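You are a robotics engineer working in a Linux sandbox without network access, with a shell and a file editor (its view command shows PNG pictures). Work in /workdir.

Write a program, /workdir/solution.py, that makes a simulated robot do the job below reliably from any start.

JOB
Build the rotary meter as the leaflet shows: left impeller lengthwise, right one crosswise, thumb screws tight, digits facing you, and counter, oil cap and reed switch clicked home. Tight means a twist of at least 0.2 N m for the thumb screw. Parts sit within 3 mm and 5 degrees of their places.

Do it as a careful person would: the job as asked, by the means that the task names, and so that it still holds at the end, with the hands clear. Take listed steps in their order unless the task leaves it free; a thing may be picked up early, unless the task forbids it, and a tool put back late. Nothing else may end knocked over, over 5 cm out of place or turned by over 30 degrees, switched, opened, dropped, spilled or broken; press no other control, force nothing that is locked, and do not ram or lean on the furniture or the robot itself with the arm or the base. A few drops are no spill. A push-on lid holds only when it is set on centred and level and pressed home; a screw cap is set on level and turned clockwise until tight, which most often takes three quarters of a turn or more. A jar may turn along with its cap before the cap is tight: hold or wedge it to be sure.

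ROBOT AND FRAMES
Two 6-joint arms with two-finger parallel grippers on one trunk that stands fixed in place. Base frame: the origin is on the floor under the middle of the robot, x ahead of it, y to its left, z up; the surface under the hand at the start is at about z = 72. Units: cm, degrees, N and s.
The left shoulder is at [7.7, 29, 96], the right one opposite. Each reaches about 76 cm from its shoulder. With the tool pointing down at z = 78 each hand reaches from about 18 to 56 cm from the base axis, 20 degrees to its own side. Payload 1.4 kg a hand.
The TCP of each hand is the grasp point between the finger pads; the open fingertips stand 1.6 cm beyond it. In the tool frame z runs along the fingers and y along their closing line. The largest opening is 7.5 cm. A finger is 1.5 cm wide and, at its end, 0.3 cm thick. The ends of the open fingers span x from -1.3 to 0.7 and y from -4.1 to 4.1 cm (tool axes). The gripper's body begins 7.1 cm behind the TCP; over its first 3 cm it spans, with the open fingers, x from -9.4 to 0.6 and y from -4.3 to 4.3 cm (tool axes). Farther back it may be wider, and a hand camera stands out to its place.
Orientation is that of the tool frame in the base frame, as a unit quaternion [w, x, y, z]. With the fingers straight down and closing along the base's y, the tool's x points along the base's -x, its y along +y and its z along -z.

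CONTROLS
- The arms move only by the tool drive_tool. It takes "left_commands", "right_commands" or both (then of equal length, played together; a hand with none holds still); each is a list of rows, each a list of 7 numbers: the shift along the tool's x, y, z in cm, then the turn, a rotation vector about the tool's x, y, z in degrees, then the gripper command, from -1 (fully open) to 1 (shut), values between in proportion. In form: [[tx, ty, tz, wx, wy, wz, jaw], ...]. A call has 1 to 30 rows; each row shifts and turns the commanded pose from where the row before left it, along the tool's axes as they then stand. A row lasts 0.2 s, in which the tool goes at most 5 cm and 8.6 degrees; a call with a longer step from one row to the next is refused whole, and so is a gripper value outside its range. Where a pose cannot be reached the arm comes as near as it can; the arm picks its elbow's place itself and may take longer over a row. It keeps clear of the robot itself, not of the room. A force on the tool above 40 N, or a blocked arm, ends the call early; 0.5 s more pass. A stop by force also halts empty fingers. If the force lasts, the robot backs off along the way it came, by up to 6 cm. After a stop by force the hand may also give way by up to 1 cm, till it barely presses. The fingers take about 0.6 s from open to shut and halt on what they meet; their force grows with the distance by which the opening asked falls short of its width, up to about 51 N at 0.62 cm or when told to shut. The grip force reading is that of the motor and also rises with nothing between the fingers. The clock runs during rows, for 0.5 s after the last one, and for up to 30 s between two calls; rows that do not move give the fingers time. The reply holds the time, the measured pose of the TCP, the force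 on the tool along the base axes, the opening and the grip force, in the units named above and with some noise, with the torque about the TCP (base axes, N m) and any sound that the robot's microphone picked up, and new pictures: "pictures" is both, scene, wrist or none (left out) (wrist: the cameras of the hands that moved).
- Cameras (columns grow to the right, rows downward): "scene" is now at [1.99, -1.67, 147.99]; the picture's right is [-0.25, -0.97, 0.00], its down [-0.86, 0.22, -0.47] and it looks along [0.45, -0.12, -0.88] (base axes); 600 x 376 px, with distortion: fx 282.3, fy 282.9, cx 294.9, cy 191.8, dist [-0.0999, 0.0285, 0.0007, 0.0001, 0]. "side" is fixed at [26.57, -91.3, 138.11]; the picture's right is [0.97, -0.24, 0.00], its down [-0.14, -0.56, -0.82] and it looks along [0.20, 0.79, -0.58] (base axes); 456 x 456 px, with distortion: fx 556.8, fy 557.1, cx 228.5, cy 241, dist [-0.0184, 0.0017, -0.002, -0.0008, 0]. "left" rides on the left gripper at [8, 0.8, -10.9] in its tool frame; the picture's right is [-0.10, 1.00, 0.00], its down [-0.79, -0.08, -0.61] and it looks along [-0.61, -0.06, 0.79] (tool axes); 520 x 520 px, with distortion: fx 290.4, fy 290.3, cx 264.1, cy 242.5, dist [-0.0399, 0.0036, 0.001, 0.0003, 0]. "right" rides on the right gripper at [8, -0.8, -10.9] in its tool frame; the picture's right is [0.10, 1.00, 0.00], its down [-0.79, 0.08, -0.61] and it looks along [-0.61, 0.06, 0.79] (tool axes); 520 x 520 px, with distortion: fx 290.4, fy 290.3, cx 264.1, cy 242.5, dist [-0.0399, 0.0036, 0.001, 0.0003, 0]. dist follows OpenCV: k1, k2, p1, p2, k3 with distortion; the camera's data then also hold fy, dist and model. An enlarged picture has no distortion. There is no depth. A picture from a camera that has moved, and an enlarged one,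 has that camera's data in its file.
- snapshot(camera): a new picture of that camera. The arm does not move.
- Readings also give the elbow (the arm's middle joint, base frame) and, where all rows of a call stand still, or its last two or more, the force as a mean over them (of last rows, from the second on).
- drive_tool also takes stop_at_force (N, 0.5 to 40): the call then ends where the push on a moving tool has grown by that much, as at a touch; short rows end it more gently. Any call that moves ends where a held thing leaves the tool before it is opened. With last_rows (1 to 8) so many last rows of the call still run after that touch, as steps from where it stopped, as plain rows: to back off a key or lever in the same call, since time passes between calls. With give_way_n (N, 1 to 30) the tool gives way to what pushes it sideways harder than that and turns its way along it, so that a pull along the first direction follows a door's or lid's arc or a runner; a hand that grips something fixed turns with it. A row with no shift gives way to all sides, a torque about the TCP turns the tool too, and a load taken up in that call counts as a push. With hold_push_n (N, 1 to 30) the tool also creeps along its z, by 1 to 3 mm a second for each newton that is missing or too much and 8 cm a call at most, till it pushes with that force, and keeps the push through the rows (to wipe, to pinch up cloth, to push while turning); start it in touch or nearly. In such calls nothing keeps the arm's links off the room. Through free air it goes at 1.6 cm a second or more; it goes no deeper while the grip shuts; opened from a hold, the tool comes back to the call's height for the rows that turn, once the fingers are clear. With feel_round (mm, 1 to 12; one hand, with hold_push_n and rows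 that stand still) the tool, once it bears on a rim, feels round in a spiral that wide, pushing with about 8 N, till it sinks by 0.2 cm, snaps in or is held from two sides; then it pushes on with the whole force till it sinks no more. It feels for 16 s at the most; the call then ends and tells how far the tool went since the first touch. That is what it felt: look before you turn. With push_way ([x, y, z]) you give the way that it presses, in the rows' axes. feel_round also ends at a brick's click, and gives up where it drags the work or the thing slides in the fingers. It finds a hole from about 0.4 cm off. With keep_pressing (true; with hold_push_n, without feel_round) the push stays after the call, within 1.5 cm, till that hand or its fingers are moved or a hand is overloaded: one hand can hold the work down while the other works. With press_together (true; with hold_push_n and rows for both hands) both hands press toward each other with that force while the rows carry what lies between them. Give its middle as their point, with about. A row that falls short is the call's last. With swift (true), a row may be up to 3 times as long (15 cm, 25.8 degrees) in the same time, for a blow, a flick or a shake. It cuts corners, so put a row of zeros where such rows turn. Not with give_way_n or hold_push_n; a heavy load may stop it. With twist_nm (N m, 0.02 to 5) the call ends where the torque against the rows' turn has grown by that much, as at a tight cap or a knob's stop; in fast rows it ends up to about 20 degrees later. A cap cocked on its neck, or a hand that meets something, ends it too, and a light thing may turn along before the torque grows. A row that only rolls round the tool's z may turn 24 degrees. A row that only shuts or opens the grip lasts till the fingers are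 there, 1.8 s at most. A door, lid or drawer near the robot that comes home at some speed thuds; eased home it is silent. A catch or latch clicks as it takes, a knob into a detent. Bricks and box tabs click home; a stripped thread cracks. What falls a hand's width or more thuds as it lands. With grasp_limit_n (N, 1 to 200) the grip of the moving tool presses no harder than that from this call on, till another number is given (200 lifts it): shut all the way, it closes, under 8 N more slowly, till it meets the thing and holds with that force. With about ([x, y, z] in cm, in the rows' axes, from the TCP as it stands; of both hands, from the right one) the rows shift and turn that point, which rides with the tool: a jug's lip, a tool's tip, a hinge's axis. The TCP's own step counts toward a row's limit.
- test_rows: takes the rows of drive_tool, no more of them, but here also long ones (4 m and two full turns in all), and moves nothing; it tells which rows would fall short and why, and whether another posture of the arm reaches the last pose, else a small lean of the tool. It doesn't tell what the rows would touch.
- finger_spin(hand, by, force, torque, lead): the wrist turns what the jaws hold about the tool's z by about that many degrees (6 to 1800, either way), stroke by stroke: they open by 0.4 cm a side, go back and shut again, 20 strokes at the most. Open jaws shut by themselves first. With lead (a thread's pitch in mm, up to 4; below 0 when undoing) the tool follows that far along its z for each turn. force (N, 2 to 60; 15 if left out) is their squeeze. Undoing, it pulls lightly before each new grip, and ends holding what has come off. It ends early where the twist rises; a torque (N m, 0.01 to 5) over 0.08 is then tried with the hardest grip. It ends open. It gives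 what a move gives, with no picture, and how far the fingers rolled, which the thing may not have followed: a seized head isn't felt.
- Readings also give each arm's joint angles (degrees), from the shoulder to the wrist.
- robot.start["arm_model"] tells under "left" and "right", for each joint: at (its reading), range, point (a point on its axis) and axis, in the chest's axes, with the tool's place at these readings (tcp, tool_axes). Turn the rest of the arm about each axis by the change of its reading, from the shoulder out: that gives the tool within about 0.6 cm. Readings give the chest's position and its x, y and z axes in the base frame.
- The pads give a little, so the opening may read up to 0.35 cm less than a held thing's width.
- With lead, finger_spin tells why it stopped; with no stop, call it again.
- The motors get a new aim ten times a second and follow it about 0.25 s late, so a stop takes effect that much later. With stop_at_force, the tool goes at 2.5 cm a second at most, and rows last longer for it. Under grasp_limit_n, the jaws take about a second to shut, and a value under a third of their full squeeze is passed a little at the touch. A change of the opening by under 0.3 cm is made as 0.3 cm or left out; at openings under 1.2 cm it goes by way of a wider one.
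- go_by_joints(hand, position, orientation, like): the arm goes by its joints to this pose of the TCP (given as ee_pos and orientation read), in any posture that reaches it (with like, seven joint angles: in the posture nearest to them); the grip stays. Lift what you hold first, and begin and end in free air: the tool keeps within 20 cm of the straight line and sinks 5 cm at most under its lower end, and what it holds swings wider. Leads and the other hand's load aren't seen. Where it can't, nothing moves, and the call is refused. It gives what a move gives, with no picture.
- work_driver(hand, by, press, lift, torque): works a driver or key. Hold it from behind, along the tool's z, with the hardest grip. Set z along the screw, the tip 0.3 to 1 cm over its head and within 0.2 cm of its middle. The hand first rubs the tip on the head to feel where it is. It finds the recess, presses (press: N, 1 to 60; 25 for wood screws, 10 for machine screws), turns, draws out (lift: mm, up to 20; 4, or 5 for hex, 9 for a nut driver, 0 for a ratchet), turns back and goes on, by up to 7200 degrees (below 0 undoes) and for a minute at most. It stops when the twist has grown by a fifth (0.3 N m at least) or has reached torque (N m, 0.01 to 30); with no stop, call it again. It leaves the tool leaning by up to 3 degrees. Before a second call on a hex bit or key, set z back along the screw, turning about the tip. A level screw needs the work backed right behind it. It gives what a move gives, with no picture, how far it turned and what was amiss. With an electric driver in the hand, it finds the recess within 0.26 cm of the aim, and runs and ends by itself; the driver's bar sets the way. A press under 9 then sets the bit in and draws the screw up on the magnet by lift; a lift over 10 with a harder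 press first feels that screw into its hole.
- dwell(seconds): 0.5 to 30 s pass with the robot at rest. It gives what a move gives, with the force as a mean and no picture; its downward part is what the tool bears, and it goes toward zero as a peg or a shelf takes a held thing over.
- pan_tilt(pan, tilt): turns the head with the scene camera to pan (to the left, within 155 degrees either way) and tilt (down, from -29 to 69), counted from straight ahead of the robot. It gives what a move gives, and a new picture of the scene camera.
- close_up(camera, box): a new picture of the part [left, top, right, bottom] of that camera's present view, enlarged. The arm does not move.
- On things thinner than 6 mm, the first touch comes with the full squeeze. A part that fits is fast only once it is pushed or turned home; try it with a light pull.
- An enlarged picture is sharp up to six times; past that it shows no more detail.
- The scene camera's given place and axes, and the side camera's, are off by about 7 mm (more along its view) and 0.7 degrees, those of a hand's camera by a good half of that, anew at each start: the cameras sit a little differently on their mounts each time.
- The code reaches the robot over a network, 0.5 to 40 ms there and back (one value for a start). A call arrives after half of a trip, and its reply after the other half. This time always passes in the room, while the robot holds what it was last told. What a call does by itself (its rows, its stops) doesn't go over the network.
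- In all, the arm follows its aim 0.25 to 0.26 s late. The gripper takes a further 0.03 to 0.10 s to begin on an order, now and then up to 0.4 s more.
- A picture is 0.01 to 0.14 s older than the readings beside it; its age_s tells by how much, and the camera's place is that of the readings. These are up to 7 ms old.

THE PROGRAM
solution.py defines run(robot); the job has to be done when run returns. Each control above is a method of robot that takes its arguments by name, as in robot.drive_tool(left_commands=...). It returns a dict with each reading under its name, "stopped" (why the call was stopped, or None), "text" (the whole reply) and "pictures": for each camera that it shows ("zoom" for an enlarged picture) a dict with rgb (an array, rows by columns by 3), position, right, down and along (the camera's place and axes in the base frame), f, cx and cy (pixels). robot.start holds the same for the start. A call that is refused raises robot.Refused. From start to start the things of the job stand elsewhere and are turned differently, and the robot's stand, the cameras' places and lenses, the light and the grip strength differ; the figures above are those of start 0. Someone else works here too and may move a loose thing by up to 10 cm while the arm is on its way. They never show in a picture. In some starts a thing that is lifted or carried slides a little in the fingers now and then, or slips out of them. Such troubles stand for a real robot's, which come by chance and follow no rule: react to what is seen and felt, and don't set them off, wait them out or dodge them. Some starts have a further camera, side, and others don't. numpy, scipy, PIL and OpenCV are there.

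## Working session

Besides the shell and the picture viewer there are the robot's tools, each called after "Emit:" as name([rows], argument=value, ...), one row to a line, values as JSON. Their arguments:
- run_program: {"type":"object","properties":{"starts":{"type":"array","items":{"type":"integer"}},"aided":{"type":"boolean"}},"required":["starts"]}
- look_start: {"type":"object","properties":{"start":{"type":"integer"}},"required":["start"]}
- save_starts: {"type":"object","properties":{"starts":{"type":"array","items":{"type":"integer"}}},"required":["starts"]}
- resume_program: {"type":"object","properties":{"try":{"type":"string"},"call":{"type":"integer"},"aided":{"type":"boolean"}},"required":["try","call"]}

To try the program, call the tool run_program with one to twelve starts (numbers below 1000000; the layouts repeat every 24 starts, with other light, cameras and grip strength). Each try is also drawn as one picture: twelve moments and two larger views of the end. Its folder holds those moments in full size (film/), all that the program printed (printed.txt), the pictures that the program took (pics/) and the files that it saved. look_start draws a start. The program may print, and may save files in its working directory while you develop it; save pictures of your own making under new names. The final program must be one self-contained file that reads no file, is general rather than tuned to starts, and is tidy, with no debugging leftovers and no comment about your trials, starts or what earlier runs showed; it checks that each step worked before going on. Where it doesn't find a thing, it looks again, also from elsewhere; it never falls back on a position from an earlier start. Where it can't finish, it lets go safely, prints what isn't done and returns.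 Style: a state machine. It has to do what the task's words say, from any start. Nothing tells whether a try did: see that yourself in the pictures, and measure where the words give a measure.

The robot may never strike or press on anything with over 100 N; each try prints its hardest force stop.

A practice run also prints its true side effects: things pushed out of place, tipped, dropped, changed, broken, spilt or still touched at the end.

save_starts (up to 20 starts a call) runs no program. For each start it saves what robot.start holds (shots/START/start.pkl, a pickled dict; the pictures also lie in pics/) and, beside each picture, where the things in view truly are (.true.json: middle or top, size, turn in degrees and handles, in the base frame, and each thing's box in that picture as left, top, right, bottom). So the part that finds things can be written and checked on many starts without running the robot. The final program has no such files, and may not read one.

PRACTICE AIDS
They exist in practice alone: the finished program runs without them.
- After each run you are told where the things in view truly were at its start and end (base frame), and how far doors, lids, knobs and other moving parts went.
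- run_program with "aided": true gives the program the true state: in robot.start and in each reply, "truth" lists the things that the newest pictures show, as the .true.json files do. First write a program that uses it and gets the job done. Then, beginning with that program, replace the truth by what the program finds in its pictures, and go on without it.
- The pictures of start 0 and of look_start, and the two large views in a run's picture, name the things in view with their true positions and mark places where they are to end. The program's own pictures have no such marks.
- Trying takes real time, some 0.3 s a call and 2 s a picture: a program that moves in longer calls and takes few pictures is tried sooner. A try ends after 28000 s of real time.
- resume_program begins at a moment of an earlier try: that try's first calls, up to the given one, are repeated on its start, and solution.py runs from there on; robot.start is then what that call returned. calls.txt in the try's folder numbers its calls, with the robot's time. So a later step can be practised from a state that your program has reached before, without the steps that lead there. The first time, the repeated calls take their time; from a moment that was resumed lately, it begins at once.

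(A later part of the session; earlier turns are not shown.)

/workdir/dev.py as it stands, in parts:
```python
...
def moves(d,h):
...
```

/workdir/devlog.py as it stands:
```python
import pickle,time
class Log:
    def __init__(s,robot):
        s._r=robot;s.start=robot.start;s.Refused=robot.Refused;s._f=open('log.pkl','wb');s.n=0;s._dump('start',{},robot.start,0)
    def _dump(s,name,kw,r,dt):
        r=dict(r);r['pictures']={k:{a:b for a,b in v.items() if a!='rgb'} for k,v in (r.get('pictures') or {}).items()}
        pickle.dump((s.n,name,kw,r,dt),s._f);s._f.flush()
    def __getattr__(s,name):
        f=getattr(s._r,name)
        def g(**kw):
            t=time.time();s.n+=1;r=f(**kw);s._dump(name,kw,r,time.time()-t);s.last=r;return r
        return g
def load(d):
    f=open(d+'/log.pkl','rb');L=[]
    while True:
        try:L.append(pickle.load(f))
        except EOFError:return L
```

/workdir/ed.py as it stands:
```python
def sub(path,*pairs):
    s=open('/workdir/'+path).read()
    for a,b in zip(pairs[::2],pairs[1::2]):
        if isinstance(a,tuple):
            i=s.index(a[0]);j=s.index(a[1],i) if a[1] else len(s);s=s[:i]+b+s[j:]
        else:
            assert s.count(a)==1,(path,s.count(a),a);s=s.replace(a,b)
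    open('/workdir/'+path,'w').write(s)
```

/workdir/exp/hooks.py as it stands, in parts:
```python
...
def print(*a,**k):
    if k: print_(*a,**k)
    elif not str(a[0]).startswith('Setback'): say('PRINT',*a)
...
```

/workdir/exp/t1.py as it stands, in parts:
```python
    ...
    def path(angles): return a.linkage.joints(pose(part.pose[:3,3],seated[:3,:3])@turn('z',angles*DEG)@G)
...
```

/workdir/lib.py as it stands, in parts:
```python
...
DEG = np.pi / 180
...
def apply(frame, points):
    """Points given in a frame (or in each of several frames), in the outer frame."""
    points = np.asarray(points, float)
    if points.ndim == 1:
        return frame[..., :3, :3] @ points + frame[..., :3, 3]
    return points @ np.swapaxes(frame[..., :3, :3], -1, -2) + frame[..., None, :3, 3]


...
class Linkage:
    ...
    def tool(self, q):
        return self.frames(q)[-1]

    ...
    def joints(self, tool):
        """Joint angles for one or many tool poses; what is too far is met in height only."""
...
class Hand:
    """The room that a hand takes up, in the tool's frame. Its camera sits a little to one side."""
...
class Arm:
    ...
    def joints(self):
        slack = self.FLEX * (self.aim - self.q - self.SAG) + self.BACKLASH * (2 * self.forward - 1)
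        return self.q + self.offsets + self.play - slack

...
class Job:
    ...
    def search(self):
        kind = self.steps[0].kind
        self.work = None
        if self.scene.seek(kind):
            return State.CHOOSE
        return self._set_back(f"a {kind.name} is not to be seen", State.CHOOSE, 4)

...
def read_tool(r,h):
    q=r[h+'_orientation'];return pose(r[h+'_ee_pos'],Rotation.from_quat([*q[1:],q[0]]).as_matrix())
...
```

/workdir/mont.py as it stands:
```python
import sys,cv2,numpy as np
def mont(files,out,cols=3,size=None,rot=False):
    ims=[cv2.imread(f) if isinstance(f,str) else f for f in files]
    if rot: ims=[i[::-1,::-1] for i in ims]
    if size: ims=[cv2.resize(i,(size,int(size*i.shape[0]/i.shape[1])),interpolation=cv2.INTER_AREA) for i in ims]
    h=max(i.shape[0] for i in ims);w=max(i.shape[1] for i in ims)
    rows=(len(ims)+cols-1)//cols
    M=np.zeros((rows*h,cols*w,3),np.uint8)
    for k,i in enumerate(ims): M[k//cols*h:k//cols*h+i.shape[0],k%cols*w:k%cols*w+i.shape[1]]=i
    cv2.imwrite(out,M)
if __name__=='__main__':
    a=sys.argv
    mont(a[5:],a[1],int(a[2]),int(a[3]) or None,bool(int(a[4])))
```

```bash
cd /workdir && cat mv.py; ./py mv.py 019_5 right 553 571; echo; ./py mv.py 019_5 left 634 662;  echo; ./py mv.py 019_5 left 676 692
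```

```text
from dev import *
a=sys.argv;d=glob.glob('runs/'+a[1].replace('_','_start'))[0];h=a[2]
for m in moves(d,h):
    if int(a[3])<=m['n']<=int(a[4]):
        ex=[l for l in m['r']['text'].split('\n') if not l.startswith(('left_','right_','left joints','right joints','t:','chest','head p'))]
        print(re.sub(' +',' ',' '.join(map(str,(m['n'],len(m['A']),'t%.1f'%m['r']['t'],'aim',m['A'][-1].round(1),'lag',(m['A'][-1]-m['q']).round(1),'pre',(m['A'][max(-2,-len(m['A']))]-m['q']).round(1),m['r'][h+'_ee_pos'],'F',m['r'][h+'_ft_force'],ex or '')))))
554 19 t1270.9 aim [ 52.1 53.3 83. 30.6 -13.5 40. ] lag [ 38.3 32.5 -57.4 8.6 -35.8 132.1] pre [ 38.2 34. -58.4 6.4 -35.6 130. ] [28.47, -22.19, 74.96] F [-1.0, 1.1, -1.1] 
555 8 t1273.1 aim [ 52. 53.3 83.1 30.6 -13.6 40. ] lag [ 38.4 32.4 -57.2 8.8 -35.3 132. ] pre [ 38. 32.4 -58.8 12.6 -36.2 131.7] [28.64, -22.35, 74.95] F [-1.2, 0.1, -1.6] 
557 4 t1274.8 aim [ 52.2 52.9 84.3 29. -14.1 40. ] lag [ 39.1 32.1 -56. 7.3 -37.2 132.1] pre [ 38.7 32.1 -56.3 7.6 -39. 131.7] [28.7, -22.15, 75.04] F [-2.1, 1.2, -0.3] 
558 4 t1276.2 aim [ 52.4 52.4 85.1 28.3 -14.7 40. ] lag [ 39.8 31.6 -55.1 6.6 -38.5 132.4] pre [ 39.5 31.6 -55.1 6.5 -40.2 132.4] [28.84, -22.14, 75.07] F [-2.2, 0.8, -0.2] 
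559 4 t1277.5 aim [ 52.6 51.9 86.1 27.3 -15.5 40. ] lag [ 40.7 31.1 -54.2 5.7 -40.1 133. ] pre [ 40.2 31.2 -54.4 5.7 -41.7 132.9] [28.92, -22.12, 75.09] F [-2.2, 1.1, -1.0] 
560 4 t1278.8 aim [ 52.9 51.5 87. 26.3 -16.2 40. ] lag [ 41.3 30.7 -53. 4.8 -41.4 133.8] pre [ 40.9 30.7 -53.1 4.7 -43.1 133.6] [29.23, -22.06, 75.2] F [-2.6, 0.3, -0.5] 
561 4 t1280.2 aim [ 53. 50.9 87.9 25.5 -16.7 40. ] lag [ 42.1 30. -51.9 3.7 -42.7 134.3] pre [ 41.9 30.2 -52.1 3.4 -44.3 134.5] [29.28, -22.11, 75.24] F [-3.5, 1.1, 0.0] 
563 4 t1281.9 aim [ 53.2 50.5 88.9 24.5 -17.4 40. ] lag [ 43. 29.6 -50.7 1.4 -44. 135.2] pre [ 42.9 29.8 -50.9 -0.5 -43.9 136. ] [29.14, -22.21, 75.37] F [-3.4, 1.0, 0.3] 
564 4 t1283.4 aim [ 53.4 49.8 90. 23.5 -18.1 39.9] lag [ 43.7 29. -49.6 0.4 -45.9 135.7] pre [ 43.5 29.3 -49.8 -0.1 -47.5 135.7] [29.28, -22.08, 75.49] F [-2.7, 1.7, -0.7] 
565 4 t1284.7 aim [ 53.6 49.3 90.9 22.7 -18.9 39.8] lag [ 44.6 28.4 -48.5 -0.5 -47.6 136.7] pre [ 44.2 28.5 -48.5 -0.9 -49.2 136.5] [29.49, -22.05, 75.56] F [-3.2, 0.9, 0.3] 
566 4 t1286.1 aim [ 53.8 48.8 91.8 21.9 -19.7 39.7] lag [ 45.4 27.9 -47.3 -1.4 -49.2 137.2] pre [ 45. 27.9 -47.3 -1.7 -50.8 136.9] [29.78, -22.03, 75.67] F [-3.1, 0.4, 0.4] 
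568 4 t1287.8 aim [ 54. 48.2 92.7 21. -20.4 39.1] lag [ 46.2 27.3 -45.9 -3.4 -50.3 137.7] pre [ 46.1 27.7 -46.3 -5.3 -50.4 138.6] [29.74, -22.14, 75.81] F [-2.8, 2.6, -0.6] 
569 4 t1289.2 aim [ 54.2 47.6 93.8 20.1 -21.1 38.9] lag [ 46.9 26.7 -44.7 -4.4 -52.2 138.5] pre [ 46.6 27. -44.9 -5. -53.8 138.4] [29.95, -22.01, 75.97] F [-3.3, 1.1, -0.6] 
570 4 t1290.5 aim [ 54.4 47. 94.7 19.4 -21.9 38.8] lag [ 47.8 26.2 -43.5 -5.4 -53.8 138.9] pre [ 47.4 26.4 -43.6 -5.9 -55.3 138.7] [30.2, -22.05, 76.13] F [-3.5, 1.6, 0.3] 
571 9 t1292.9 aim [ 54.9 48.5 96.4 13.8 -20.2 39.1] lag [ 48.8 23.3 -41.2 -11.4 -52. 140.9] pre [ 48.6 24.6 -41.8 -13. -51. 142.4] [29.12, -22.36, 74.59] F [-3.0, 1.2, -0.3] 

635 17 t1400.3 aim [-28.7 81.1 24. 113.8 -18.6 160.8] lag [ -2.8 46.1 -85.4 108.3 10.7 119.8] pre [ -3. 47.2 -85.4 107.5 12.4 119.3] [44.09, 5.27, 79.37] F [-1.4, -0.7, -0.7] 
636 8 t1402.5 aim [-28.7 81.1 24. 113.7 -18.5 160.8] lag [ -2.8 45.9 -85.3 107.9 11.5 119.3] pre [ -3.1 47.1 -85.3 107.3 13.4 118.8] [43.94, 5.21, 79.24] F [-1.2, -0.4, -1.3] 
637 8 t1404.6 aim [-28.7 81.2 24. 113.7 -18.5 160.8] lag [ -2.7 45.7 -85.1 107.4 11.7 119.1] pre [ -3. 47. -85.1 106.8 14. 118.8] [43.82, 5.14, 79.17] F [0.1, 1.5, -1.5] 
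638 7 t1406.6 aim [-28.5 82.5 24. 112.6 -20. 161.9] lag [ -2.5 45.8 -85.6 111.2 8.7 120. ] pre [ -3.2 46.5 -85.6 109.2 7.2 120.8] [45.02, 4.99, 78.54] F [2.3, -0.9, -1.0] 
640 4 t1408.2 aim [-28.4 82.4 24. 113.2 -20.3 160.7] lag [ -2.3 45.8 -86.3 111.6 8.7 120.2] pre [ -2.4 46. -86.3 112.4 10.6 121.3] [44.41, 5.04, 78.28] F [4.0, -1.4, -0.4] 
641 4 t1409.6 aim [-28.2 82.7 24. 113. -20.6 161. ] lag [ -2.2 46. -87. 112.1 8.4 120.7] pre [ -2.3 46. -87. 113.4 10.2 122. ] [44.17, 5.13, 78.06] F [3.8, -1.7, -1.9] 
642 4 t1411.0 aim [-28.1 82.8 24. 113. -20.8 161.3] lag [ -2. 46.2 -87.7 113.9 8.2 121.1] pre [ -2.3 46.1 -87.7 116.3 8. 123.9] [44.35, 5.02, 77.99] F [3.3, -0.6, -0.7] 
643 4 t1412.3 aim [-27.9 83.1 24. 112.9 -21.1 161.7] lag [ -1.8 46.5 -88.4 114.3 7.8 121.6] pre [ -1.9 46.4 -88.4 115.9 9.3 123.1] [44.07, 5.13, 77.74] F [3.4, -1.1, -1.4] 
644 4 t1413.7 aim [-27.7 83.4 24. 112.7 -21.2 161.9] lag [ -1.6 46.8 -88.9 114.8 7.7 121.8] pre [ -1.8 46.7 -88.9 116.5 8.8 123.7] [44.02, 5.15, 77.68] F [3.9, -2.1, -1.0] 
646 4 t1415.3 aim [-27.7 83.5 24. 112.9 -21.2 162.6] lag [ -1.5 46.9 -89.7 116.4 7.8 122.7] pre [ -1.6 46.9 -89.7 118. 8.9 124.7] [43.93, 5.17, 77.51] F [4.0, 0.0, -1.0] 
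647 4 t1416.7 aim [-27.5 83.8 24. 112.9 -21.4 163. ] lag [ -1.3 47.1 -90.1 117.3 7.4 123. ] pre [ -1.4 47. -90.1 118.9 8.7 124.7] [43.99, 5.13, 77.45] F [3.5, -1.4, 0.3] 
648 4 t1418.1 aim [-27.4 83.9 24. 112.9 -21.6 163.3] lag [ -1.1 47.3 -90.7 117.8 7.2 123.2] pre [ -1.1 47.4 -90.7 119. 9.1 124.6] [43.81, 5.2, 77.31] F [3.8, -0.2, -1.1] 
649 4 t1419.4 aim [-27.2 84.1 24. 112.8 -21.9 163.5] lag [ -1. 47.5 -91.5 119.4 7.1 123.4] pre [ -1.3 47.4 -91.5 121.7 7.1 126.2] [43.87, 5.19, 77.22] F [3.9, -0.2, -1.3] 
651 4 t1421.0 aim [-27.1 84.3 24. 113.1 -22.2 164. ] lag [ -0.8 47.7 -91.9 120.5 6.7 123.9] pre [ -1. 47.7 -91.9 121.8 8.4 125.3] [43.92, 5.15, 77.21] F [3.5, -0.1, -1.2] 
652 4 t1422.3 aim [-27. 84.4 24. 113. -22.3 164.1] lag [ -0.7 47.9 -92.3 120.8 6.6 124.2] pre [ -0.7 48. -92.3 121.7 8.7 125.4] [43.76, 5.23, 77.09] F [3.4, -0.1, -0.9] 
653 4 t1423.7 aim [-26.9 84.5 24. 113. -22.4 164.4] lag [ -0.7 48. -92.7 121.6 6.5 124.4] pre [ -0.8 48.1 -92.7 123.1 7.7 126.4] [43.76, 5.23, 77.06] F [3.8, -0.5, -0.8] 
654 10 t1426.3 aim [-27. 86. 24. 112.3 -23.5 165.2] lag [ -0.8 47.7 -93. 125.6 5.4 125.2] pre [ -0.8 49. -93. 125.5 7.1 126.7] [44.57, 4.84, 76.49] F [3.6, 0.0, -1.5] 
656 4 t1427.9 aim [-26.9 85.8 24. 112.8 -24. 166. ] lag [ -0.7 47.6 -93.7 126.5 4.7 126. ] pre [ -0.6 47.9 -93.7 127. 7. 127.1] [44.29, 4.98, 76.3] F [3.6, -1.5, -1.8] 
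657 4 t1429.2 aim [-26.8 85.9 24. 113. -24.4 166.4] lag [ -0.5 47.7 -94.1 127.3 4.4 126.4] pre [ -0.6 47.8 -94.1 128.3 6.4 127.7] [44.24, 4.99, 76.25] F [3.8, -0.5, -1.9] 
658 4 t1430.6 aim [-26.6 86. 24. 113.1 -24.6 166.7] lag [ -0.4 47.8 -94.7 128.5 4.2 126.8] pre [ -0.5 47.8 -94.7 130. 5.5 128.7] [44.19, 4.99, 76.18] F [4.3, -0.1, -1.4] 
659 4 t1431.9 aim [-26.5 86.2 24. 113.1 -24.9 167.1] lag [ -0.2 48. -95.4 129.9 3.8 127.2] pre [ -0.3 48. -95.4 131.3 5.1 129. ] [44.2, 4.97, 76.17] F [4.8, -0.9, -2.5] 
660 4 t1433.3 aim [-26.4 86.3 24. 113.2 -25.2 167.5] lag [ -0.1 48.1 -95.4 130.1 3.7 127.4] pre [ -0.2 48.2 -95.4 131. 5.6 128.8] [44.21, 4.96, 76.18] F [3.7, -0.7, -1.0] 
662 4 t1435.0 aim [-26.3 86.4 24. 113.3 -25.2 167.5] lag [ -0.1 48.2 -96. 131.1 3.7 127.5] pre [ 0. 48.4 -96. 131.8 6. 128.6] [44.16, 5.02, 76.1] F [2.3, -0.5, -1.6] 

677 7 t1456.8 aim [-24.4 69.5 24. 115.3 -52.5 124.8] lag [ 18.3 45. -83.2 120.5 -65.7 132.9] pre [ 18.1 46.6 -83.2 119.1 -63.9 134.3] [46.15, -2.75, 90.61] F [-1.7, 1.1, -1.7] 
678 7 t1458.8 aim [-24.4 69.5 24. 115.4 -52.6 124.8] lag [ 18.3 45.1 -83.1 121.5 -65.5 132.5] pre [ 18.5 44. -83.1 128.4 -66.3 138.3] [46.4, -2.93, 90.97] F [-0.4, 1.1, -1.6] 
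681 4 t1460.6 aim [-24.5 69.7 24. 114.8 -52.4 125. ] lag [ 18.2 45.3 -83.1 121. -65. 132.1] pre [ 18.2 45.2 -83.1 125.4 -64.9 136.8] [46.37, -3.01, 91.0] F [-1.6, 1.3, -0.8] 
682 4 t1461.9 aim [-24.5 69.7 24. 114.8 -52.5 125. ] lag [ 18.2 45.3 -83.1 120.9 -65.1 132.2] pre [ 18.1 45.4 -83.1 124.6 -64.9 136.3] [46.36, -3.04, 91.01] F [-1.6, 2.2, -1.5] 
683 4 t1463.3 aim [-24.5 69.7 24. 114.7 -52.5 125. ] lag [ 18.2 45.3 -83.1 121. -65.1 132.1] pre [ 18.1 45.4 -83.1 124.7 -64.9 136.4] [46.38, -3.04, 91.03] F [-1.9, 1.8, -0.8] 
684 4 t1464.7 aim [-24.5 69.6 24. 114.7 -52.5 125. ] lag [ 18.3 45.2 -83.1 120.9 -65.1 132.1] pre [ 18.3 45.4 -83.1 123.2 -63.8 135.5] [46.38, -3.06, 91.05] F [-1.9, 2.0, -1.4] 
685 4 t1466.0 aim [-24.5 69.6 24. 114.7 -52.5 125. ] lag [ 18.2 45.2 -83.1 121. -65.1 132.1] pre [ 18.2 45.4 -83.1 123.1 -63.8 135.5] [46.41, -3.03, 91.04] F [-1.5, 2.8, -0.6] 
688 4 t1467.8 aim [-24.5 69.6 24. 114.7 -52.5 124.8] lag [ 18.2 45.2 -83. 120.9 -65.1 131.8] pre [ 18.2 45.4 -83. 123.2 -63.7 135.3] [46.42, -3.03, 91.06] F [-1.9, 2.2, -1.4] 
689 4 t1469.1 aim [-24.5 69.6 24. 114.7 -52.5 124.8] lag [ 18.2 45.2 -83. 120.9 -65.1 131.8] pre [ 18.2 45.4 -83. 123.1 -63.8 135.3] [46.42, -3.05, 91.07] F [-1.6, 2.0, -0.2] 
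690 4 t1470.5 aim [-24.5 69.6 24. 114.7 -52.4 124.7] lag [ 18.2 45.2 -83. 120.2 -65.2 131.9] pre [ 18.3 45.4 -83. 120.9 -62.8 134.5] [46.29, -2.93, 90.9] F [-1.5, 2.6, -0.4] 
691 4 t1471.8 aim [-24.5 69.6 24. 114.7 -52.4 124.7] lag [ 18.2 45.1 -82.8 120.4 -65. 131.8] pre [ 18.1 45.2 -82.8 124.2 -64.8 136.2] [46.4, -3.03, 91.04] F [-1.8, 2.4, -0.6] 
```

```bash
cd /workdir && grep -n "def moves" -A22 dev.py; cat src/b_kin.py
```

```text
70:def moves(d,h):
71-    L=load(d);st=L[0][3];k=Linkage(st,h);T=read_tool(st,h);q0=k.joints(T);a0=q0;out=[]
72-    for n,name,kw,r,dt in L[1:]:
73-        if name=='go_by_joints' and kw['hand']==h: T=pose(kw['position'],Rotation.from_quat(np.roll(kw['orientation'],-1)).as_matrix());A=[k.joints(T)]
74-        elif name!='drive_tool' or h+'_commands' not in kw: continue
75-        else:
76-            A=[]
77-            for row in kw[h+'_commands']: T=T@nudge(np.array(row[:6])*[1,1,1,DEG,DEG,DEG]);A.append(k.joints(T))
78-        q=k.joints(read_tool(r,h));out.append(dict(n=n,A=np.array(A)/DEG,a0=a0/DEG,q0=q0/DEG,q=q/DEG,kw=kw,r=r,name=name,k=k));q0=q;a0=A[-1]
79-    return out
80-def fits(d):
81-    f=open(d+'/fits.pkl','rb');L=[]
82-    while True:
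83-        try:L.append(pickle.load(f))
84-        except EOFError:return L
85-KIND={k.name:k for k in list(globals().values()) if isinstance(k,Kind)};KIND['body']=BODY
86-@functools.cache
87-def zoomfiles(d): return {l[0]:f for l,f in zooms(d)}
88-def screens_of(f): return [(fingers_shape(w) if n=='fingers' else KIND[n].shape,T) for n,T,w in f['scr']]
89-def views(ds,name,least=.3,cam=None):
90-    return [[pic(zoomfiles(d)[f['n']]),f['frame'],screens_of(f)] for d in ds for f in fits(d) if f['name']==name and f['match']>least]
91-def overlay(p,shape,T,scr,im=None,col=(255,0,255)):
92-    if im is None: im=np.ascontiguousarray(p.rgb[...,::-1].astype(np.uint8))
# ---------------------------------------------------------------------------
# Kinematics of one arm
# ---------------------------------------------------------------------------

class Linkage:
    """Joints: swing, shoulder, elbow, wrist pitch, wrist yaw, roll; alike for both arms."""

    SHOULDER, UPPER, FORE, FORE_SIDE, WRIST, HAND, CRANK = 2.0, 26.4, 24.5, 6.0, 7.39, 16.64, 4.4
    TOOL = pose((HAND, 0, -CRANK), [[0, 0, 1], [0, 1, 0], [-1, 0, 0]])
    LOW = np.array([-140, -80, 24, -84, -82, -113]) * DEG
    HIGH = np.array([140, 110, 165, 84, 82, 113]) * DEG
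    BEYOND = np.array([5, 5, 6, 3.5, 5, 4.5]) * DEG     # so far the aims may lie outside that working range

    def __init__(self, start, side):
        chest = pose(start["chest position"], np.array(start["chest axes"]).T)
        points = apply(chest, start["arm_model"][side]["point"])
        self.base = np.r_[points[0, :2], points[1, 2]]
        self.mirror = 1 if side == "right" else -1

    def from_reading(self, angles):
        swing, shoulder, _, elbow, pitch, yaw, roll = angles
        return np.array([self.mirror * swing, shoulder, elbow, pitch,
                         self.mirror * (90 - yaw), self.mirror * roll]) * DEG

    def frames(self, q):
        """The frame after each joint, and that of the tool."""
        q = np.moveaxis(np.asarray(q), -1, 0)
        links = (pose(self.base) @ turn("z", q[0]),
                 shift(self.SHOULDER) @ turn("y", q[1]),
                 shift(z=self.UPPER) @ turn("y", q[2] - np.pi / 2),
                 shift(self.FORE, 0, self.FORE_SIDE) @ turn("y", q[3]),
                 shift(self.WRIST) @ turn("z", q[4]),
                 turn("x", q[5]),
                 self.TOOL)
        return list(itertools.accumulate(links, np.matmul))

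    def tool(self, q):
        return self.frames(q)[-1]

    def jacobian(self, q, point=(0, 0, 0)):
        """Shift of a point of the tool and turn of the tool per radian of each joint."""
        frames = self.frames(q)
        axes = np.array([frame[:3, k] for frame, k in zip(frames, (2, 1, 1, 1, 2, 0))])
        levers = apply(frames[-1], point) - np.array([frame[:3, 3] for frame in frames[:6]])
        return np.vstack([np.cross(axes, levers).T, axes.T])

    def joints(self, tool):
        """Joint angles for one or many tool poses; what is too far is met in height only."""
        hand = tool @ inverse(self.TOOL)
        wrist = hand[..., :3, 3] - self.base
        swing = np.arctan2(wrist[..., 1], wrist[..., 0])
        local = turn("z", -swing) @ hand
        yaw = np.arcsin(np.clip(local[..., 1, 0], -1, 1))
        dip = np.arctan2(-local[..., 2, 0], local[..., 0, 0])
        roll = np.arctan2(-local[..., 1, 2], local[..., 1, 1])
        out = np.hypot(wrist[..., 0], wrist[..., 1]) - self.SHOULDER - self.WRIST * np.cos(dip)
        up = wrist[..., 2] + self.WRIST * np.sin(dip)
        fore = np.hypot(self.FORE, self.FORE_SIDE)
        least_bend = self.LOW[2] - 1e-4 - np.arctan2(self.FORE_SIDE, self.FORE)
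        longest = self.UPPER ** 2 + fore ** 2 + 2 * self.UPPER * fore * np.cos(least_bend)
        out = np.minimum(out, np.sqrt(np.maximum(longest - up ** 2, 0)))
        bend = np.arccos(np.clip((out ** 2 + up ** 2 - self.UPPER ** 2 - fore ** 2)
                                 / (2 * self.UPPER * fore), -1, 1))
        shoulder = np.arctan2(out, up) - np.arctan2(fore * np.sin(bend), self.UPPER + fore * np.cos(bend))
        elbow = bend + np.arctan2(self.FORE_SIDE, self.FORE)
        return np.stack([swing, shoulder, elbow, dip + np.pi / 2 - shoulder - elbow, yaw, roll], -1)

    def margin(self, q):
        """How far the joints are from the nearest end of their working range."""
        return np.minimum(q - self.LOW, self.HIGH - q).min(-1)
```

```bash
cd /workdir && cat > /tmp/e.py <<'EOF'
from ed import sub
sub('dev.py','''        q=k.joints(read_tool(r,h));out''','''        if r['stopped']: T=read_tool(r,h)
        q=k.joints(read_tool(r,h));out''')
EOF
./py /tmp/e.py; cat > /tmp/a.py <<'EOF'
from dev import *
for d in sorted(glob.glob('runs/01[1-9]_start*')):
  if not os.path.exists(d+'/log.pkl'): continue
  for h in('left','right'):
    try: M=moves(d,h)
    except Exception as e: continue
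    for m in M:
        t=[l for l in m['r']['text'].split('\n') if 'out of reach' in l]
        if t:
            row=int(re.search(r'row (\d+)',t[0])[1]);k=m['k'];o='left' if h=='right' else 'right'
            print(d[5:],h,m['n'],re.search(r'\((.*)',t[0])[1][:90],'of',len(m['A']),'other',m['r'][o+'_ee_pos'])
            for i in (row-2,row-1,len(m['A'])-1):
                if i<0: continue
                T=k.tool(m['A'][i]*DEG);print('    ',i+1,m['A'][i].round(),'tcp',T[:3,3].round(1),'cam',apply(T,Hand(0,k.mirror).camera[:3,3]).round(1),'heel',apply(T,[-9.4,0,-7]).round(1))
EOF
sed -i '1a import os' /tmp/a.py; ./py /tmp/a.py
```

```text
011_start0 right 154 row 1: the arm can't take that pose from this posture; short by 0.0 cm and 4.0 degrees) of 3 other [16.66, 49.61, 101.35]
     1 [ 32.  47.  84.  30. -17.  39.] tcp [47.9 -5.8 78.5] cam [35.1 -4.4 85.6] heel [53.4 -6.7 88.8]
     3 [ 32.  47.  84.  30. -17.  39.] tcp [47.9 -5.8 78.5] cam [35.1 -4.4 85.6] heel [53.4 -6.7 88.8]
017_start5 right 316 row 13: the arm would meet the robot's body; short by 0.4 cm and 1.0 degrees) of 16 other [13.4, 50.59, 102.23]
     12 [ 52.  30. 112.  28.  -4.  37.] tcp [26.7 -1.  78.5] cam [16.6 -5.  88.6] heel [34.5  0.6 87. ]
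     13 [ 52.  34. 113.  27.  -4.  37.] tcp [26.  -1.9 76.3] cam [16.3 -5.4 86.9] heel [34.1  0.2 84.5]
     16 [ 52.  32. 112.  28.  -5.  38.] tcp [26.9 -1.7 77.5] cam [16.9 -5.  87.8] heel [34.9  0.1 86. ]
017_start5 right 318 row 1: the arm would meet the robot's body; short by 0.9 cm and 0.0 degrees) of 10 other [13.4, 50.59, 102.23]
     1 [ 52.  34. 112.  27.  -5.  38.] tcp [26.9 -1.7 76.6] cam [16.9 -5.  86.9] heel [34.9  0.2 85.1]
     10 [ 52.  36. 112.  24.  -6.  38.] tcp [27.3 -1.2 75.3] cam [17.1 -4.6 85.4] heel [35.1  0.6 83.9]
017_start5 right 320 row 1: the arm would meet the robot's body; short by 0.8 cm and 2.0 degrees) of 4 other [13.4, 50.59, 102.23]
     1 [ 52.  36. 112.  22.  -7.  38.] tcp [28.  -1.  75.3] cam [17.4 -4.4 85. ] heel [35.5  0.7 84.1]
     4 [ 52.  32. 112.  24.  -6.  38.] tcp [28.1 -0.1 77.7] cam [17.5 -4.1 87.2] heel [35.5  1.2 86.7]
017_start5 right 321 row 1: the arm would meet the robot's body; short by 1.0 cm and 3.0 degrees) of 4 other [13.4, 50.59, 102.23]
     1 [ 52.  32. 112.  22.  -8.  38.] tcp [29.   0.1 77.8] cam [17.9 -3.8 86.7] heel [36.   1.4 87.1]
     4 [ 52.  32. 112.  24.  -6.  38.] tcp [28.1 -0.1 77.7] cam [17.5 -4.1 87.2] heel [35.5  1.2 86.7]
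017_start5 right 322 row 1: the arm would meet the robot's body; short by 1.0 cm and 3.0 degrees) of 4 other [13.4, 50.59, 102.23]
     1 [ 52.  32. 112.  22.  -8.  38.] tcp [29.   0.1 77.8] cam [17.9 -3.8 86.7] heel [36.   1.3 87.1]
     4 [ 52.  32. 112.  24.  -6.  38.] tcp [28.1 -0.1 77.7] cam [17.5 -4.1 87.2] heel [35.5  1.2 86.7]
017_start5 right 323 row 1: the arm would meet the robot's body; short by 1.0 cm and 3.0 degrees) of 4 other [13.4, 50.59, 102.23]
     1 [ 52.  32. 112.  22.  -8.  38.] tcp [29.   0.1 77.8] cam [17.9 -3.8 86.7] heel [36.   1.3 87.1]
     4 [ 52.  32. 112.  24.  -6.  38.] tcp [28.1 -0.1 77.7] cam [17.5 -4.1 87.2] heel [35.5  1.2 86.7]
017_start5 right 324 row 1: the arm would meet the robot's body; short by 1.0 cm and 3.0 degrees) of 4 other [13.4, 50.59, 102.23]
     1 [ 52.  32. 112.  22.  -8.  38.] tcp [29.   0.1 77.7] cam [17.9 -3.8 86.7] heel [36.   1.3 87. ]
     4 [ 52.  32. 112.  24.  -6.  38.] tcp [28.1 -0.1 77.7] cam [17.5 -4.1 87.2] heel [35.5  1.2 86.7]
017_start5 right 325 row 1: the arm would meet the robot's body; short by 1.0 cm and 3.0 degrees) of 4 other [13.4, 50.59, 102.23]
     1 [ 52.  32. 112.  22.  -8.  38.] tcp [29.   0.1 77.7] cam [17.9 -3.8 86.7] heel [36.   1.3 87. ]
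     4 [ 52.  32. 112.  24.  -6.  38.] tcp [28.1 -0.1 77.7] cam [17.4 -4.1 87.1] heel [35.5  1.2 86.7]
017_start5 right 327 row 1: the arm would meet the robot's body; short by 0.9 cm and 3.0 degrees) of 4 other [13.4, 50.59, 102.23]
     1 [ 52.  32. 112.  22.  -8.  38.] tcp [29.   0.1 77.7] cam [17.9 -3.8 86.7] heel [36.   1.3 87. ]
     4 [ 52.  32. 112.  24.  -6.  38.] tcp [28.  -0.2 77.7] cam [17.4 -4.2 87.1] heel [35.4  1.2 86.6]
017_start5 right 328 row 1: the arm would meet the robot's body; short by 1.0 cm and 3.0 degrees) of 4 other [13.4, 50.59, 102.23]
     1 [ 52.  32. 112.  22.  -8.  38.] tcp [28.9  0.1 77.7] cam [17.9 -3.9 86.7] heel [36.   1.3 87. ]
     4 [ 52.  32. 112.  24.  -6.  38.] tcp [28.  -0.2 77.7] cam [17.4 -4.2 87.1] heel [35.4  1.1 86.6]
017_start5 right 329 row 1: the arm would meet the robot's body; short by 1.0 cm and 3.0 degrees) of 4 other [13.4, 50.59, 102.23]
     1 [ 52.  32. 112.  22.  -8.  38.] tcp [28.9  0.1 77.7] cam [17.9 -3.9 86.7] heel [36.   1.3 87. ]
     4 [ 52.  32. 112.  24.  -6.  38.] tcp [28.  -0.2 77.7] cam [17.4 -4.2 87.1] heel [35.4  1.1 86.6]
017_start5 right 330 row 1: the arm would meet the robot's body; short by 0.9 cm and 3.0 degrees) of 4 other [13.4, 50.59, 102.23]
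     1 [ 52.  32. 112.  22.  -8.  38.] tcp [28.9  0.1 77.7] cam [17.9 -3.9 86.7] heel [35.9  1.3 87. ]
     4 [ 52.  32. 112.  24.  -6.  38.] tcp [28.  -0.2 77.7] cam [17.4 -4.2 87.1] heel [35.4  1.1 86.6]
017_start5 right 331 row 1: the arm would meet the robot's body; short by 1.0 cm and 3.0 degrees) of 4 other [13.4, 50.59, 102.23]
     1 [ 52.  32. 112.  22.  -8.  38.] tcp [28.9  0.1 77.7] cam [17.9 -3.9 86.7] heel [35.9  1.3 87. ]
     4 [ 52.  32. 112.  24.  -6.  38.] tcp [28.  -0.2 77.7] cam [17.4 -4.2 87.1] heel [35.4  1.2 86.6]
017_start5 right 332 row 1: the arm would meet the robot's body; short by 1.0 cm and 3.0 degrees) of 4 other [13.4, 50.59, 102.23]
     1 [ 52.  32. 112.  22.  -8.  38.] tcp [28.9  0.1 77.7] cam [17.9 -3.9 86.7] heel [36.   1.3 87. ]
     4 [ 52.  32. 112.  24.  -6.  38.] tcp [28.  -0.2 77.7] cam [17.4 -4.2 87.1] heel [35.4  1.2 86.6]
017_start5 right 334 row 1: the arm would meet the robot's body; short by 1.0 cm and 3.0 degrees) of 4 other [13.4, 50.59, 102.23]
     1 [ 52.  32. 112.  22.  -8.  38.] tcp [28.9  0.1 77.7] cam [17.9 -3.9 86.7] heel [35.9  1.3 87. ]
     4 [ 52.  32. 112.  24.  -6.  38.] tcp [28.  -0.2 77.7] cam [17.4 -4.2 87.1] heel [35.4  1.2 86.6]
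017_start5 right 335 row 1: the arm would meet the robot's body; short by 1.0 cm and 3.0 degrees) of 4 other [13.4, 50.59, 102.23]
     1 [ 52.  32. 112.  22.  -8.  38.] tcp [28.9  0.1 77.7] cam [17.9 -3.9 86.7] heel [35.9  1.3 87. ]
     4 [ 52.  32. 112.  24.  -6.  38.] tcp [28.  -0.2 77.7] cam [17.4 -4.2 87.1] heel [35.4  1.2 86.6]
017_start5 right 336 row 1: the arm would meet the robot's body; short by 1.0 cm and 3.0 degrees) of 4 other [13.4, 50.59, 102.23]
     1 [ 52.  32. 112.  22.  -8.  38.] tcp [28.9  0.1 77.7] cam [17.9 -3.9 86.7] heel [35.9  1.3 87. ]
     4 [ 52.  32. 112.  24.  -6.  38.] tcp [28.  -0.2 77.6] cam [17.4 -4.2 87.1] heel [35.4  1.2 86.6]
017_start5 right 337 row 1: the arm would meet the robot's body; short by 0.9 cm and 3.0 degrees) of 4 other [13.4, 50.59, 102.23]
     1 [ 52.  32. 112.  22.  -8.  38.] tcp [28.9  0.1 77.7] cam [17.9 -3.9 86.7] heel [35.9  1.3 87. ]
     4 [ 52.  32. 112.  24.  -6.  38.] tcp [28.  -0.2 77.6] cam [17.4 -4.2 87.1] heel [35.4  1.2 86.6]
017_start5 right 338 row 1: the arm would meet the robot's body; short by 0.9 cm and 3.0 degrees) of 4 other [13.4, 50.59, 102.23]
     1 [ 52.  32. 112.  22.  -8.  38.] tcp [28.9  0.1 77.7] cam [17.9 -3.9 86.7] heel [35.9  1.3 87. ]
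     4 [ 52.  32. 112.  24.  -6.  38.] tcp [28.  -0.2 77.6] cam [17.4 -4.2 87.1] heel [35.4  1.2 86.6]
017_start5 right 339 row 1: the arm would meet the robot's body; short by 1.0 cm and 3.0 degrees) of 4 other [13.4, 50.59, 102.23]
     1 [ 52.  32. 112.  22.  -8.  38.] tcp [28.9  0.1 77.7] cam [17.9 -3.9 86.6] heel [35.9  1.3 87. ]
     4 [ 52.  32. 112.  24.  -6.  38.] tcp [28.  -0.2 77.6] cam [17.4 -4.2 87.1] heel [35.4  1.2 86.6]
017_start5 right 340 row 1: the arm would meet the robot's body; short by 1.5 cm and 2.0 degrees) of 9 other [13.4, 50.59, 102.23]
     1 [ 52.  34. 112.  24.  -6.  38.] tcp [27.5 -0.8 76.4] cam [17.2 -4.4 86.2] heel [35.2  0.9 85.1]
     9 [ 52.  36. 112.  28.  -5.  38.] tcp [25.7 -2.7 75.3] cam [16.2 -5.5 86.2] heel [34.  -0.3 83.2]
017_start5 right 341 row 4: the arm would meet the robot's body; short by 0.7 cm and 1.0 degrees) of 9 other [13.4, 50.59, 102.23]
     3 [ 52.  36. 112.  28.  -5.  38.] tcp [25.7 -2.6 75.4] cam [16.2 -5.5 86.3] heel [34.  -0.3 83.3]
     4 [ 52.  37. 112.  28.  -5.  38.] tcp [25.5 -2.9 74.7] cam [16.1 -5.7 85.8] heel [33.9 -0.5 82.6]
     9 [ 52.  36. 112.  28.  -5.  38.] tcp [25.6 -2.7 75.2] cam [16.1 -5.5 86.1] heel [34.  -0.4 83.1]
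017_start5 right 342 row 5: the arm would meet the robot's body; short by 0.6 cm and 1.0 degrees) of 10 other [13.4, 50.59, 102.23]
     4 [ 52.  37. 112.  28.  -5.  38.] tcp [25.5 -2.8 75. ] cam [16.1 -5.6 86. ] heel [33.9 -0.4 82.8]
     5 [ 52.  38. 112.  28.  -5.  38.] tcp [25.3 -3.1 74.5] cam [16.  -5.7 85.6] heel [33.8 -0.6 82.2]
     10 [ 52.  36. 112.  28.  -5.  38.] tcp [25.7 -2.6 75.2] cam [16.2 -5.5 86.1] heel [34.  -0.3 83.1]
017_start5 right 345 row 5: the arm would meet the robot's body; short by 0.7 cm and 0.0 degrees) of 12 other [13.4, 50.59, 102.23]
     4 [ 53.  31. 116.  21. -12.  50.] tcp [27.9 -1.  76.7] cam [16.1 -2.6 85.5] heel [34.9 -0.9 86.2]
     5 [ 53.  33. 116.  20. -12.  50.] tcp [27.9 -1.1 76. ] cam [16.1 -2.7 84.8] heel [34.9 -1.  85.4]
     12 [ 53.  33. 116.  19. -11.  49.] tcp [27.3 -1.1 75.4] cam [15.9 -2.9 84.5] heel [34.6 -0.9 84.6]
017_start5 right 347 row 1: the arm would meet the robot's body; short by 0.5 cm and 1.0 degrees) of 4 other [13.4, 50.58, 102.23]
     1 [ 53.  33. 116.  17. -13.  49.] tcp [28.3 -0.9 75.5] cam [16.4 -2.6 84. ] heel [35.  -0.7 85. ]
     4 [ 53.  27. 116.  19. -11.  49.] tcp [28.7  0.7 79.7] cam [16.6 -1.9 87.6] heel [35.2  0.  89.4]
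017_start5 right 358 row 1: the arm would meet the robot's body; short by 1.6 cm and 2.0 degrees) of 14 other [13.4, 50.58, 102.23]
     1 [ 53.  29. 116.  19. -11.  49.] tcp [28.2  0.1 78.2] cam [16.3 -2.2 86.6] heel [35.  -0.3 87.8]
     14 [ 53.  36. 116.  19. -11.  49.] tcp [26.9 -1.8 74.2] cam [15.6 -3.3 83.5] heel [34.3 -1.3 83.3]
017_start5 right 359 row 10: the arm would meet the robot's body; short by 0.4 cm and 1.0 degrees) of 16 other [13.4, 50.58, 102.23]
     9 [ 53.  35. 116.  19. -11.  49.] tcp [27.  -1.7 74.3] cam [15.6 -3.2 83.6] heel [34.3 -1.2 83.5]
     10 [ 53.  36. 116.  19. -11.  49.] tcp [26.7 -2.  73.8] cam [15.5 -3.4 83.2] heel [34.2 -1.4 82.8]
     16 [ 53.  36. 116.  19. -11.  49.] tcp [26.9 -1.8 74.2] cam [15.6 -3.3 83.5] heel [34.3 -1.3 83.3]
017_start5 right 360 row 11: the arm would meet the robot's body; short by 0.6 cm and 1.0 degrees) of 17 other [13.4, 50.58, 102.23]
     10 [ 53.  36. 116.  19. -11.  49.] tcp [26.9 -1.8 74.2] cam [15.6 -3.3 83.5] heel [34.3 -1.3 83.3]
     11 [ 53.  36. 116.  19. -11.  49.] tcp [26.7 -2.1 73.7] cam [15.5 -3.4 83.1] heel [34.2 -1.4 82.7]
     17 [ 53.  36. 116.  19. -11.  49.] tcp [26.9 -1.8 74.2] cam [15.6 -3.3 83.5] heel [34.3 -1.3 83.3]
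017_start5 right 384 row 19: the arm would meet the robot's body; short by 0.3 cm and 0.0 degrees) of 24 other [13.4, 50.58, 102.23]
     18 [ 53.  37. 115.  22. -13.  60.] tcp [26.8 -1.8 73.8] cam [15.5 -1.1 83.2] heel [34.2 -2.6 82.9]
     19 [ 53.  37. 115.  22. -13.  60.] tcp [26.7 -1.9 73.6] cam [15.4 -1.2 83. ] heel [34.1 -2.7 82.6]
     24 [ 53.  36. 115.  22. -13.  60.] tcp [27.  -1.6 74.3] cam [15.6 -1.  83.5] heel [34.3 -2.5 83.5]
017_start5 right 385 row 10: the arm would meet the robot's body; short by 0.3 cm and 0.0 degrees) of 16 other [13.4, 50.58, 102.23]
     9 [ 53.  35. 115.  22. -13.  60.] tcp [27.2 -1.4 74.6] cam [15.6 -0.9 83.8] heel [34.4 -2.4 83.8]
     10 [ 53.  36. 115.  22. -13.  60.] tcp [26.9 -1.7 74. ] cam [15.5 -1.1 83.3] heel [34.2 -2.5 83.2]
     16 [ 53.  36. 115.  22. -13.  60.] tcp [27.1 -1.7 74.3] cam [15.6 -1.  83.5] heel [34.3 -2.5 83.4]
017_start5 right 386 row 10: the arm would meet the robot's body; short by 0.4 cm and 0.0 degrees) of 16 other [13.4, 50.58, 102.23]
     9 [ 53.  35. 115.  22. -13.  60.] tcp [27.2 -1.5 74.6] cam [15.6 -0.9 83.8] heel [34.4 -2.4 83.8]
     10 [ 53.  36. 115.  22. -13.  60.] tcp [27.  -1.8 74. ] cam [15.5 -1.1 83.3] heel [34.3 -2.6 83.2]
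     16 [ 53.  36. 115.  22. -13.  60.] tcp [27.  -1.7 74.3] cam [15.6 -1.  83.5] heel [34.3 -2.5 83.4]
019_start2 left 610 row 7: the arm would meet the robot's body; short by 1.8 cm and 1.0 degrees) of 12 other [15.17, -52.2, 102.49]
     6 [-13. -18. 143.  38.   0.   4.] tcp [25.9 25.7 87.7] cam [14.8 29.9 96.5] heel [32.5 23.4 97.1]
     7 [-14. -22. 147.  38.   0.   4.] tcp [23.9 26.  87.2] cam [12.8 30.2 96. ] heel [30.4 23.6 96.6]
     12 [-14. -22. 149.  36.   0.   4.] tcp [24.  26.  86.5] cam [12.8 30.3 95.2] heel [30.5 23.7 96. ]
019_start2 left 679 row 9: the arm would meet the robot's body; short by 1.8 cm and 0.0 degrees) of 14 other [15.17, -52.22, 102.39]
     8 [-14. -19. 143.  40.   1.   5.] tcp [25.1 26.2 87.9] cam [14.2 30.3 97. ] heel [31.7 23.5 97.2]
     9 [-14. -24. 147.  40.   1.   5.] tcp [23.3 26.5 87.3] cam [12.4 30.7 96.4] heel [29.9 23.8 96.6]
     14 [-14. -22. 148.  37.   0.   5.] tcp [23.8 26.1 86.5] cam [12.7 30.4 95.3] heel [30.3 23.7 95.9]
019_start2 left 717 row 9: the arm would meet the robot's body; short by 1.9 cm and 0.0 degrees) of 14 other [15.16, -52.23, 102.36]
     8 [-14. -19. 143.  40.   1.   5.] tcp [25.3 26.1 88.1] cam [14.3 30.2 97. ] heel [31.8 23.4 97.5]
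     9 [-14. -24. 147.  40.   1.   5.] tcp [23.4 26.4 87.4] cam [12.4 30.6 96.3] heel [29.9 23.7 96.8]
     14 [-14. -22. 149.  36.   0.   4.] tcp [23.9 26.  86.5] cam [12.8 30.3 95.2] heel [30.3 23.7 96. ]
019_start5 left 390 row 17: the arm would meet the robot's body; short by 3.1 cm and 8.0 degrees) of 23 other [12.93, -49.79, 102.42]
     16 [ -1. -24. 140.  45.  -1.  -1.] tcp [25.3 29.2 90.4] cam [13.3 30.5 98.9] heel [ 32.   29.3 100. ]
     17 [ -9. -24. 144.  43.  -1.  -1.] tcp [24.2 26.7 88.9] cam [12.6 29.6 97.5] heel [31.  25.9 98.4]
     23 [-12. -22. 148.  37.  -0.   0.] tcp [23.6 26.1 86.4] cam [12.4 29.6 95.3] heel [30.5 24.6 95.7]
019_start5 left 1257 row 4: joint 4 at its end (1 is at the shoulder); short by 1.2 cm and 0.0 degrees) of 18 other [13.07, -49.81, 102.29]
     3 [-50.  63.  51.  84.  24.  81.] tcp [42.   3.5 83.6] cam [47.1  2.6 97.5] heel [34.7 -5.4 85.7]
     4 [-50.  60.  48.  88.  24.  81.] tcp [42.   3.5 87. ] cam [ 46.9   2.7 100.9] heel [34.7 -5.4 89.1]
     18 [-49.  44. 101.  30.  22.  94.] tcp [41.3  5.4 77.8] cam [44.   7.6 92.1] heel [32.2 -1.4 80.6]
019_start5 right 1206 row 5: joint 6 at its end (1 is at the shoulder); short by 0.8 cm and 3.0 degrees) of 8 other [11.57, 49.04, 102.48]
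     4 [  54.   29.  130.   -9.  -59. -113.] tcp [ 40.8 -10.2  88. ] cam [ 34.3  -8.5 101.2] heel [31.5 -5.1 82.9]
     5 [  54.   31.  130.  -21.  -59. -118.] tcp [42.2 -8.3 88.9] cam [ 34.6  -7.9 101.6] heel [33.2 -3.1 83.4]
     8 [  53.   28.  133.  -20.  -57. -118.] tcp [41.6 -9.2 89.2] cam [ 34.3  -8.9 102. ] heel [32.5 -4.  83.9]
019_start7 left 404 row 15: the arm would meet the robot's body; short by 0.8 cm and 0.0 degrees) of 19 other [13.26, -50.38, 101.82]
     14 [-26. -18. 143.  38.   1.  -2.] tcp [24.  21.6 87.4] cam [13.6 26.9 96.4] heel [30.5 18.7 96.8]
     15 [-26. -16. 145.  35.   1.  -2.] tcp [24.  21.6 86.5] cam [13.6 26.9 95.4] heel [30.5 18.7 95.8]
     19 [-25. -17. 145.  36.   3.  -3.] tcp [24.4 21.9 86.9] cam [13.6 26.9 95.7] heel [30.8 19.1 96.4]
019_start7 right 401 row 17: the arm would meet the robot's body; short by 1.2 cm and 4.0 degrees) of 22 other [13.87, 50.94, 102.54]
     16 [-26. -19. 143.  40.   0.  -4.] tcp [ 23.7 -38.9  88.2] cam [ 12.5 -35.1  97.1] heel [ 30.2 -41.5  97.7]
     17 [-28. -21. 146.  39.   0.  -2.] tcp [ 22.6 -39.   87.5] cam [ 11.6 -34.4  96.2] heel [ 28.8 -42.   96.9]
     22 [-28. -19. 147.  36.   1.  -2.] tcp [ 22.6 -38.5  86.2] cam [ 11.7 -34.5  95.3] heel [ 29.1 -41.7  95.5]
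019_start7 right 537 row 1: joint 4 at its end (1 is at the shoulder); short by 0.4 cm and 1.0 degrees) of 4 other [13.5, 50.81, 102.34]
     1 [ 20.  40.  54.  87.  14. -93.] tcp [ 46.8 -15.2  95.6] cam [ 52.2 -25.2 105. ] heel [ 44.1  -8.3 104.6]
     4 [ 20.  41.  52.  87.  12. -95.] tcp [ 47.8 -15.3  96.3] cam [ 53.1 -25.  106. ] heel [ 44.3  -8.4 105.2]
019_start7 right 563 row 1: the arm can't take that pose from this posture; short by 0.0 cm and 3.0 degrees) of 24 other [13.49, 50.81, 102.34]
     1 [17. 35. 80. 57. -9. 56.] tcp [ 46.6 -16.2  87.9] cam [ 37.4 -10.1  97.7] heel [ 52.5 -21.3  96.6]
     24 [ 21.  35.  82.  57.  11. -62.] tcp [ 45.7 -15.3  87.1] cam [ 45.3 -26.4  96.8] heel [46.5 -7.7 96. ]
```

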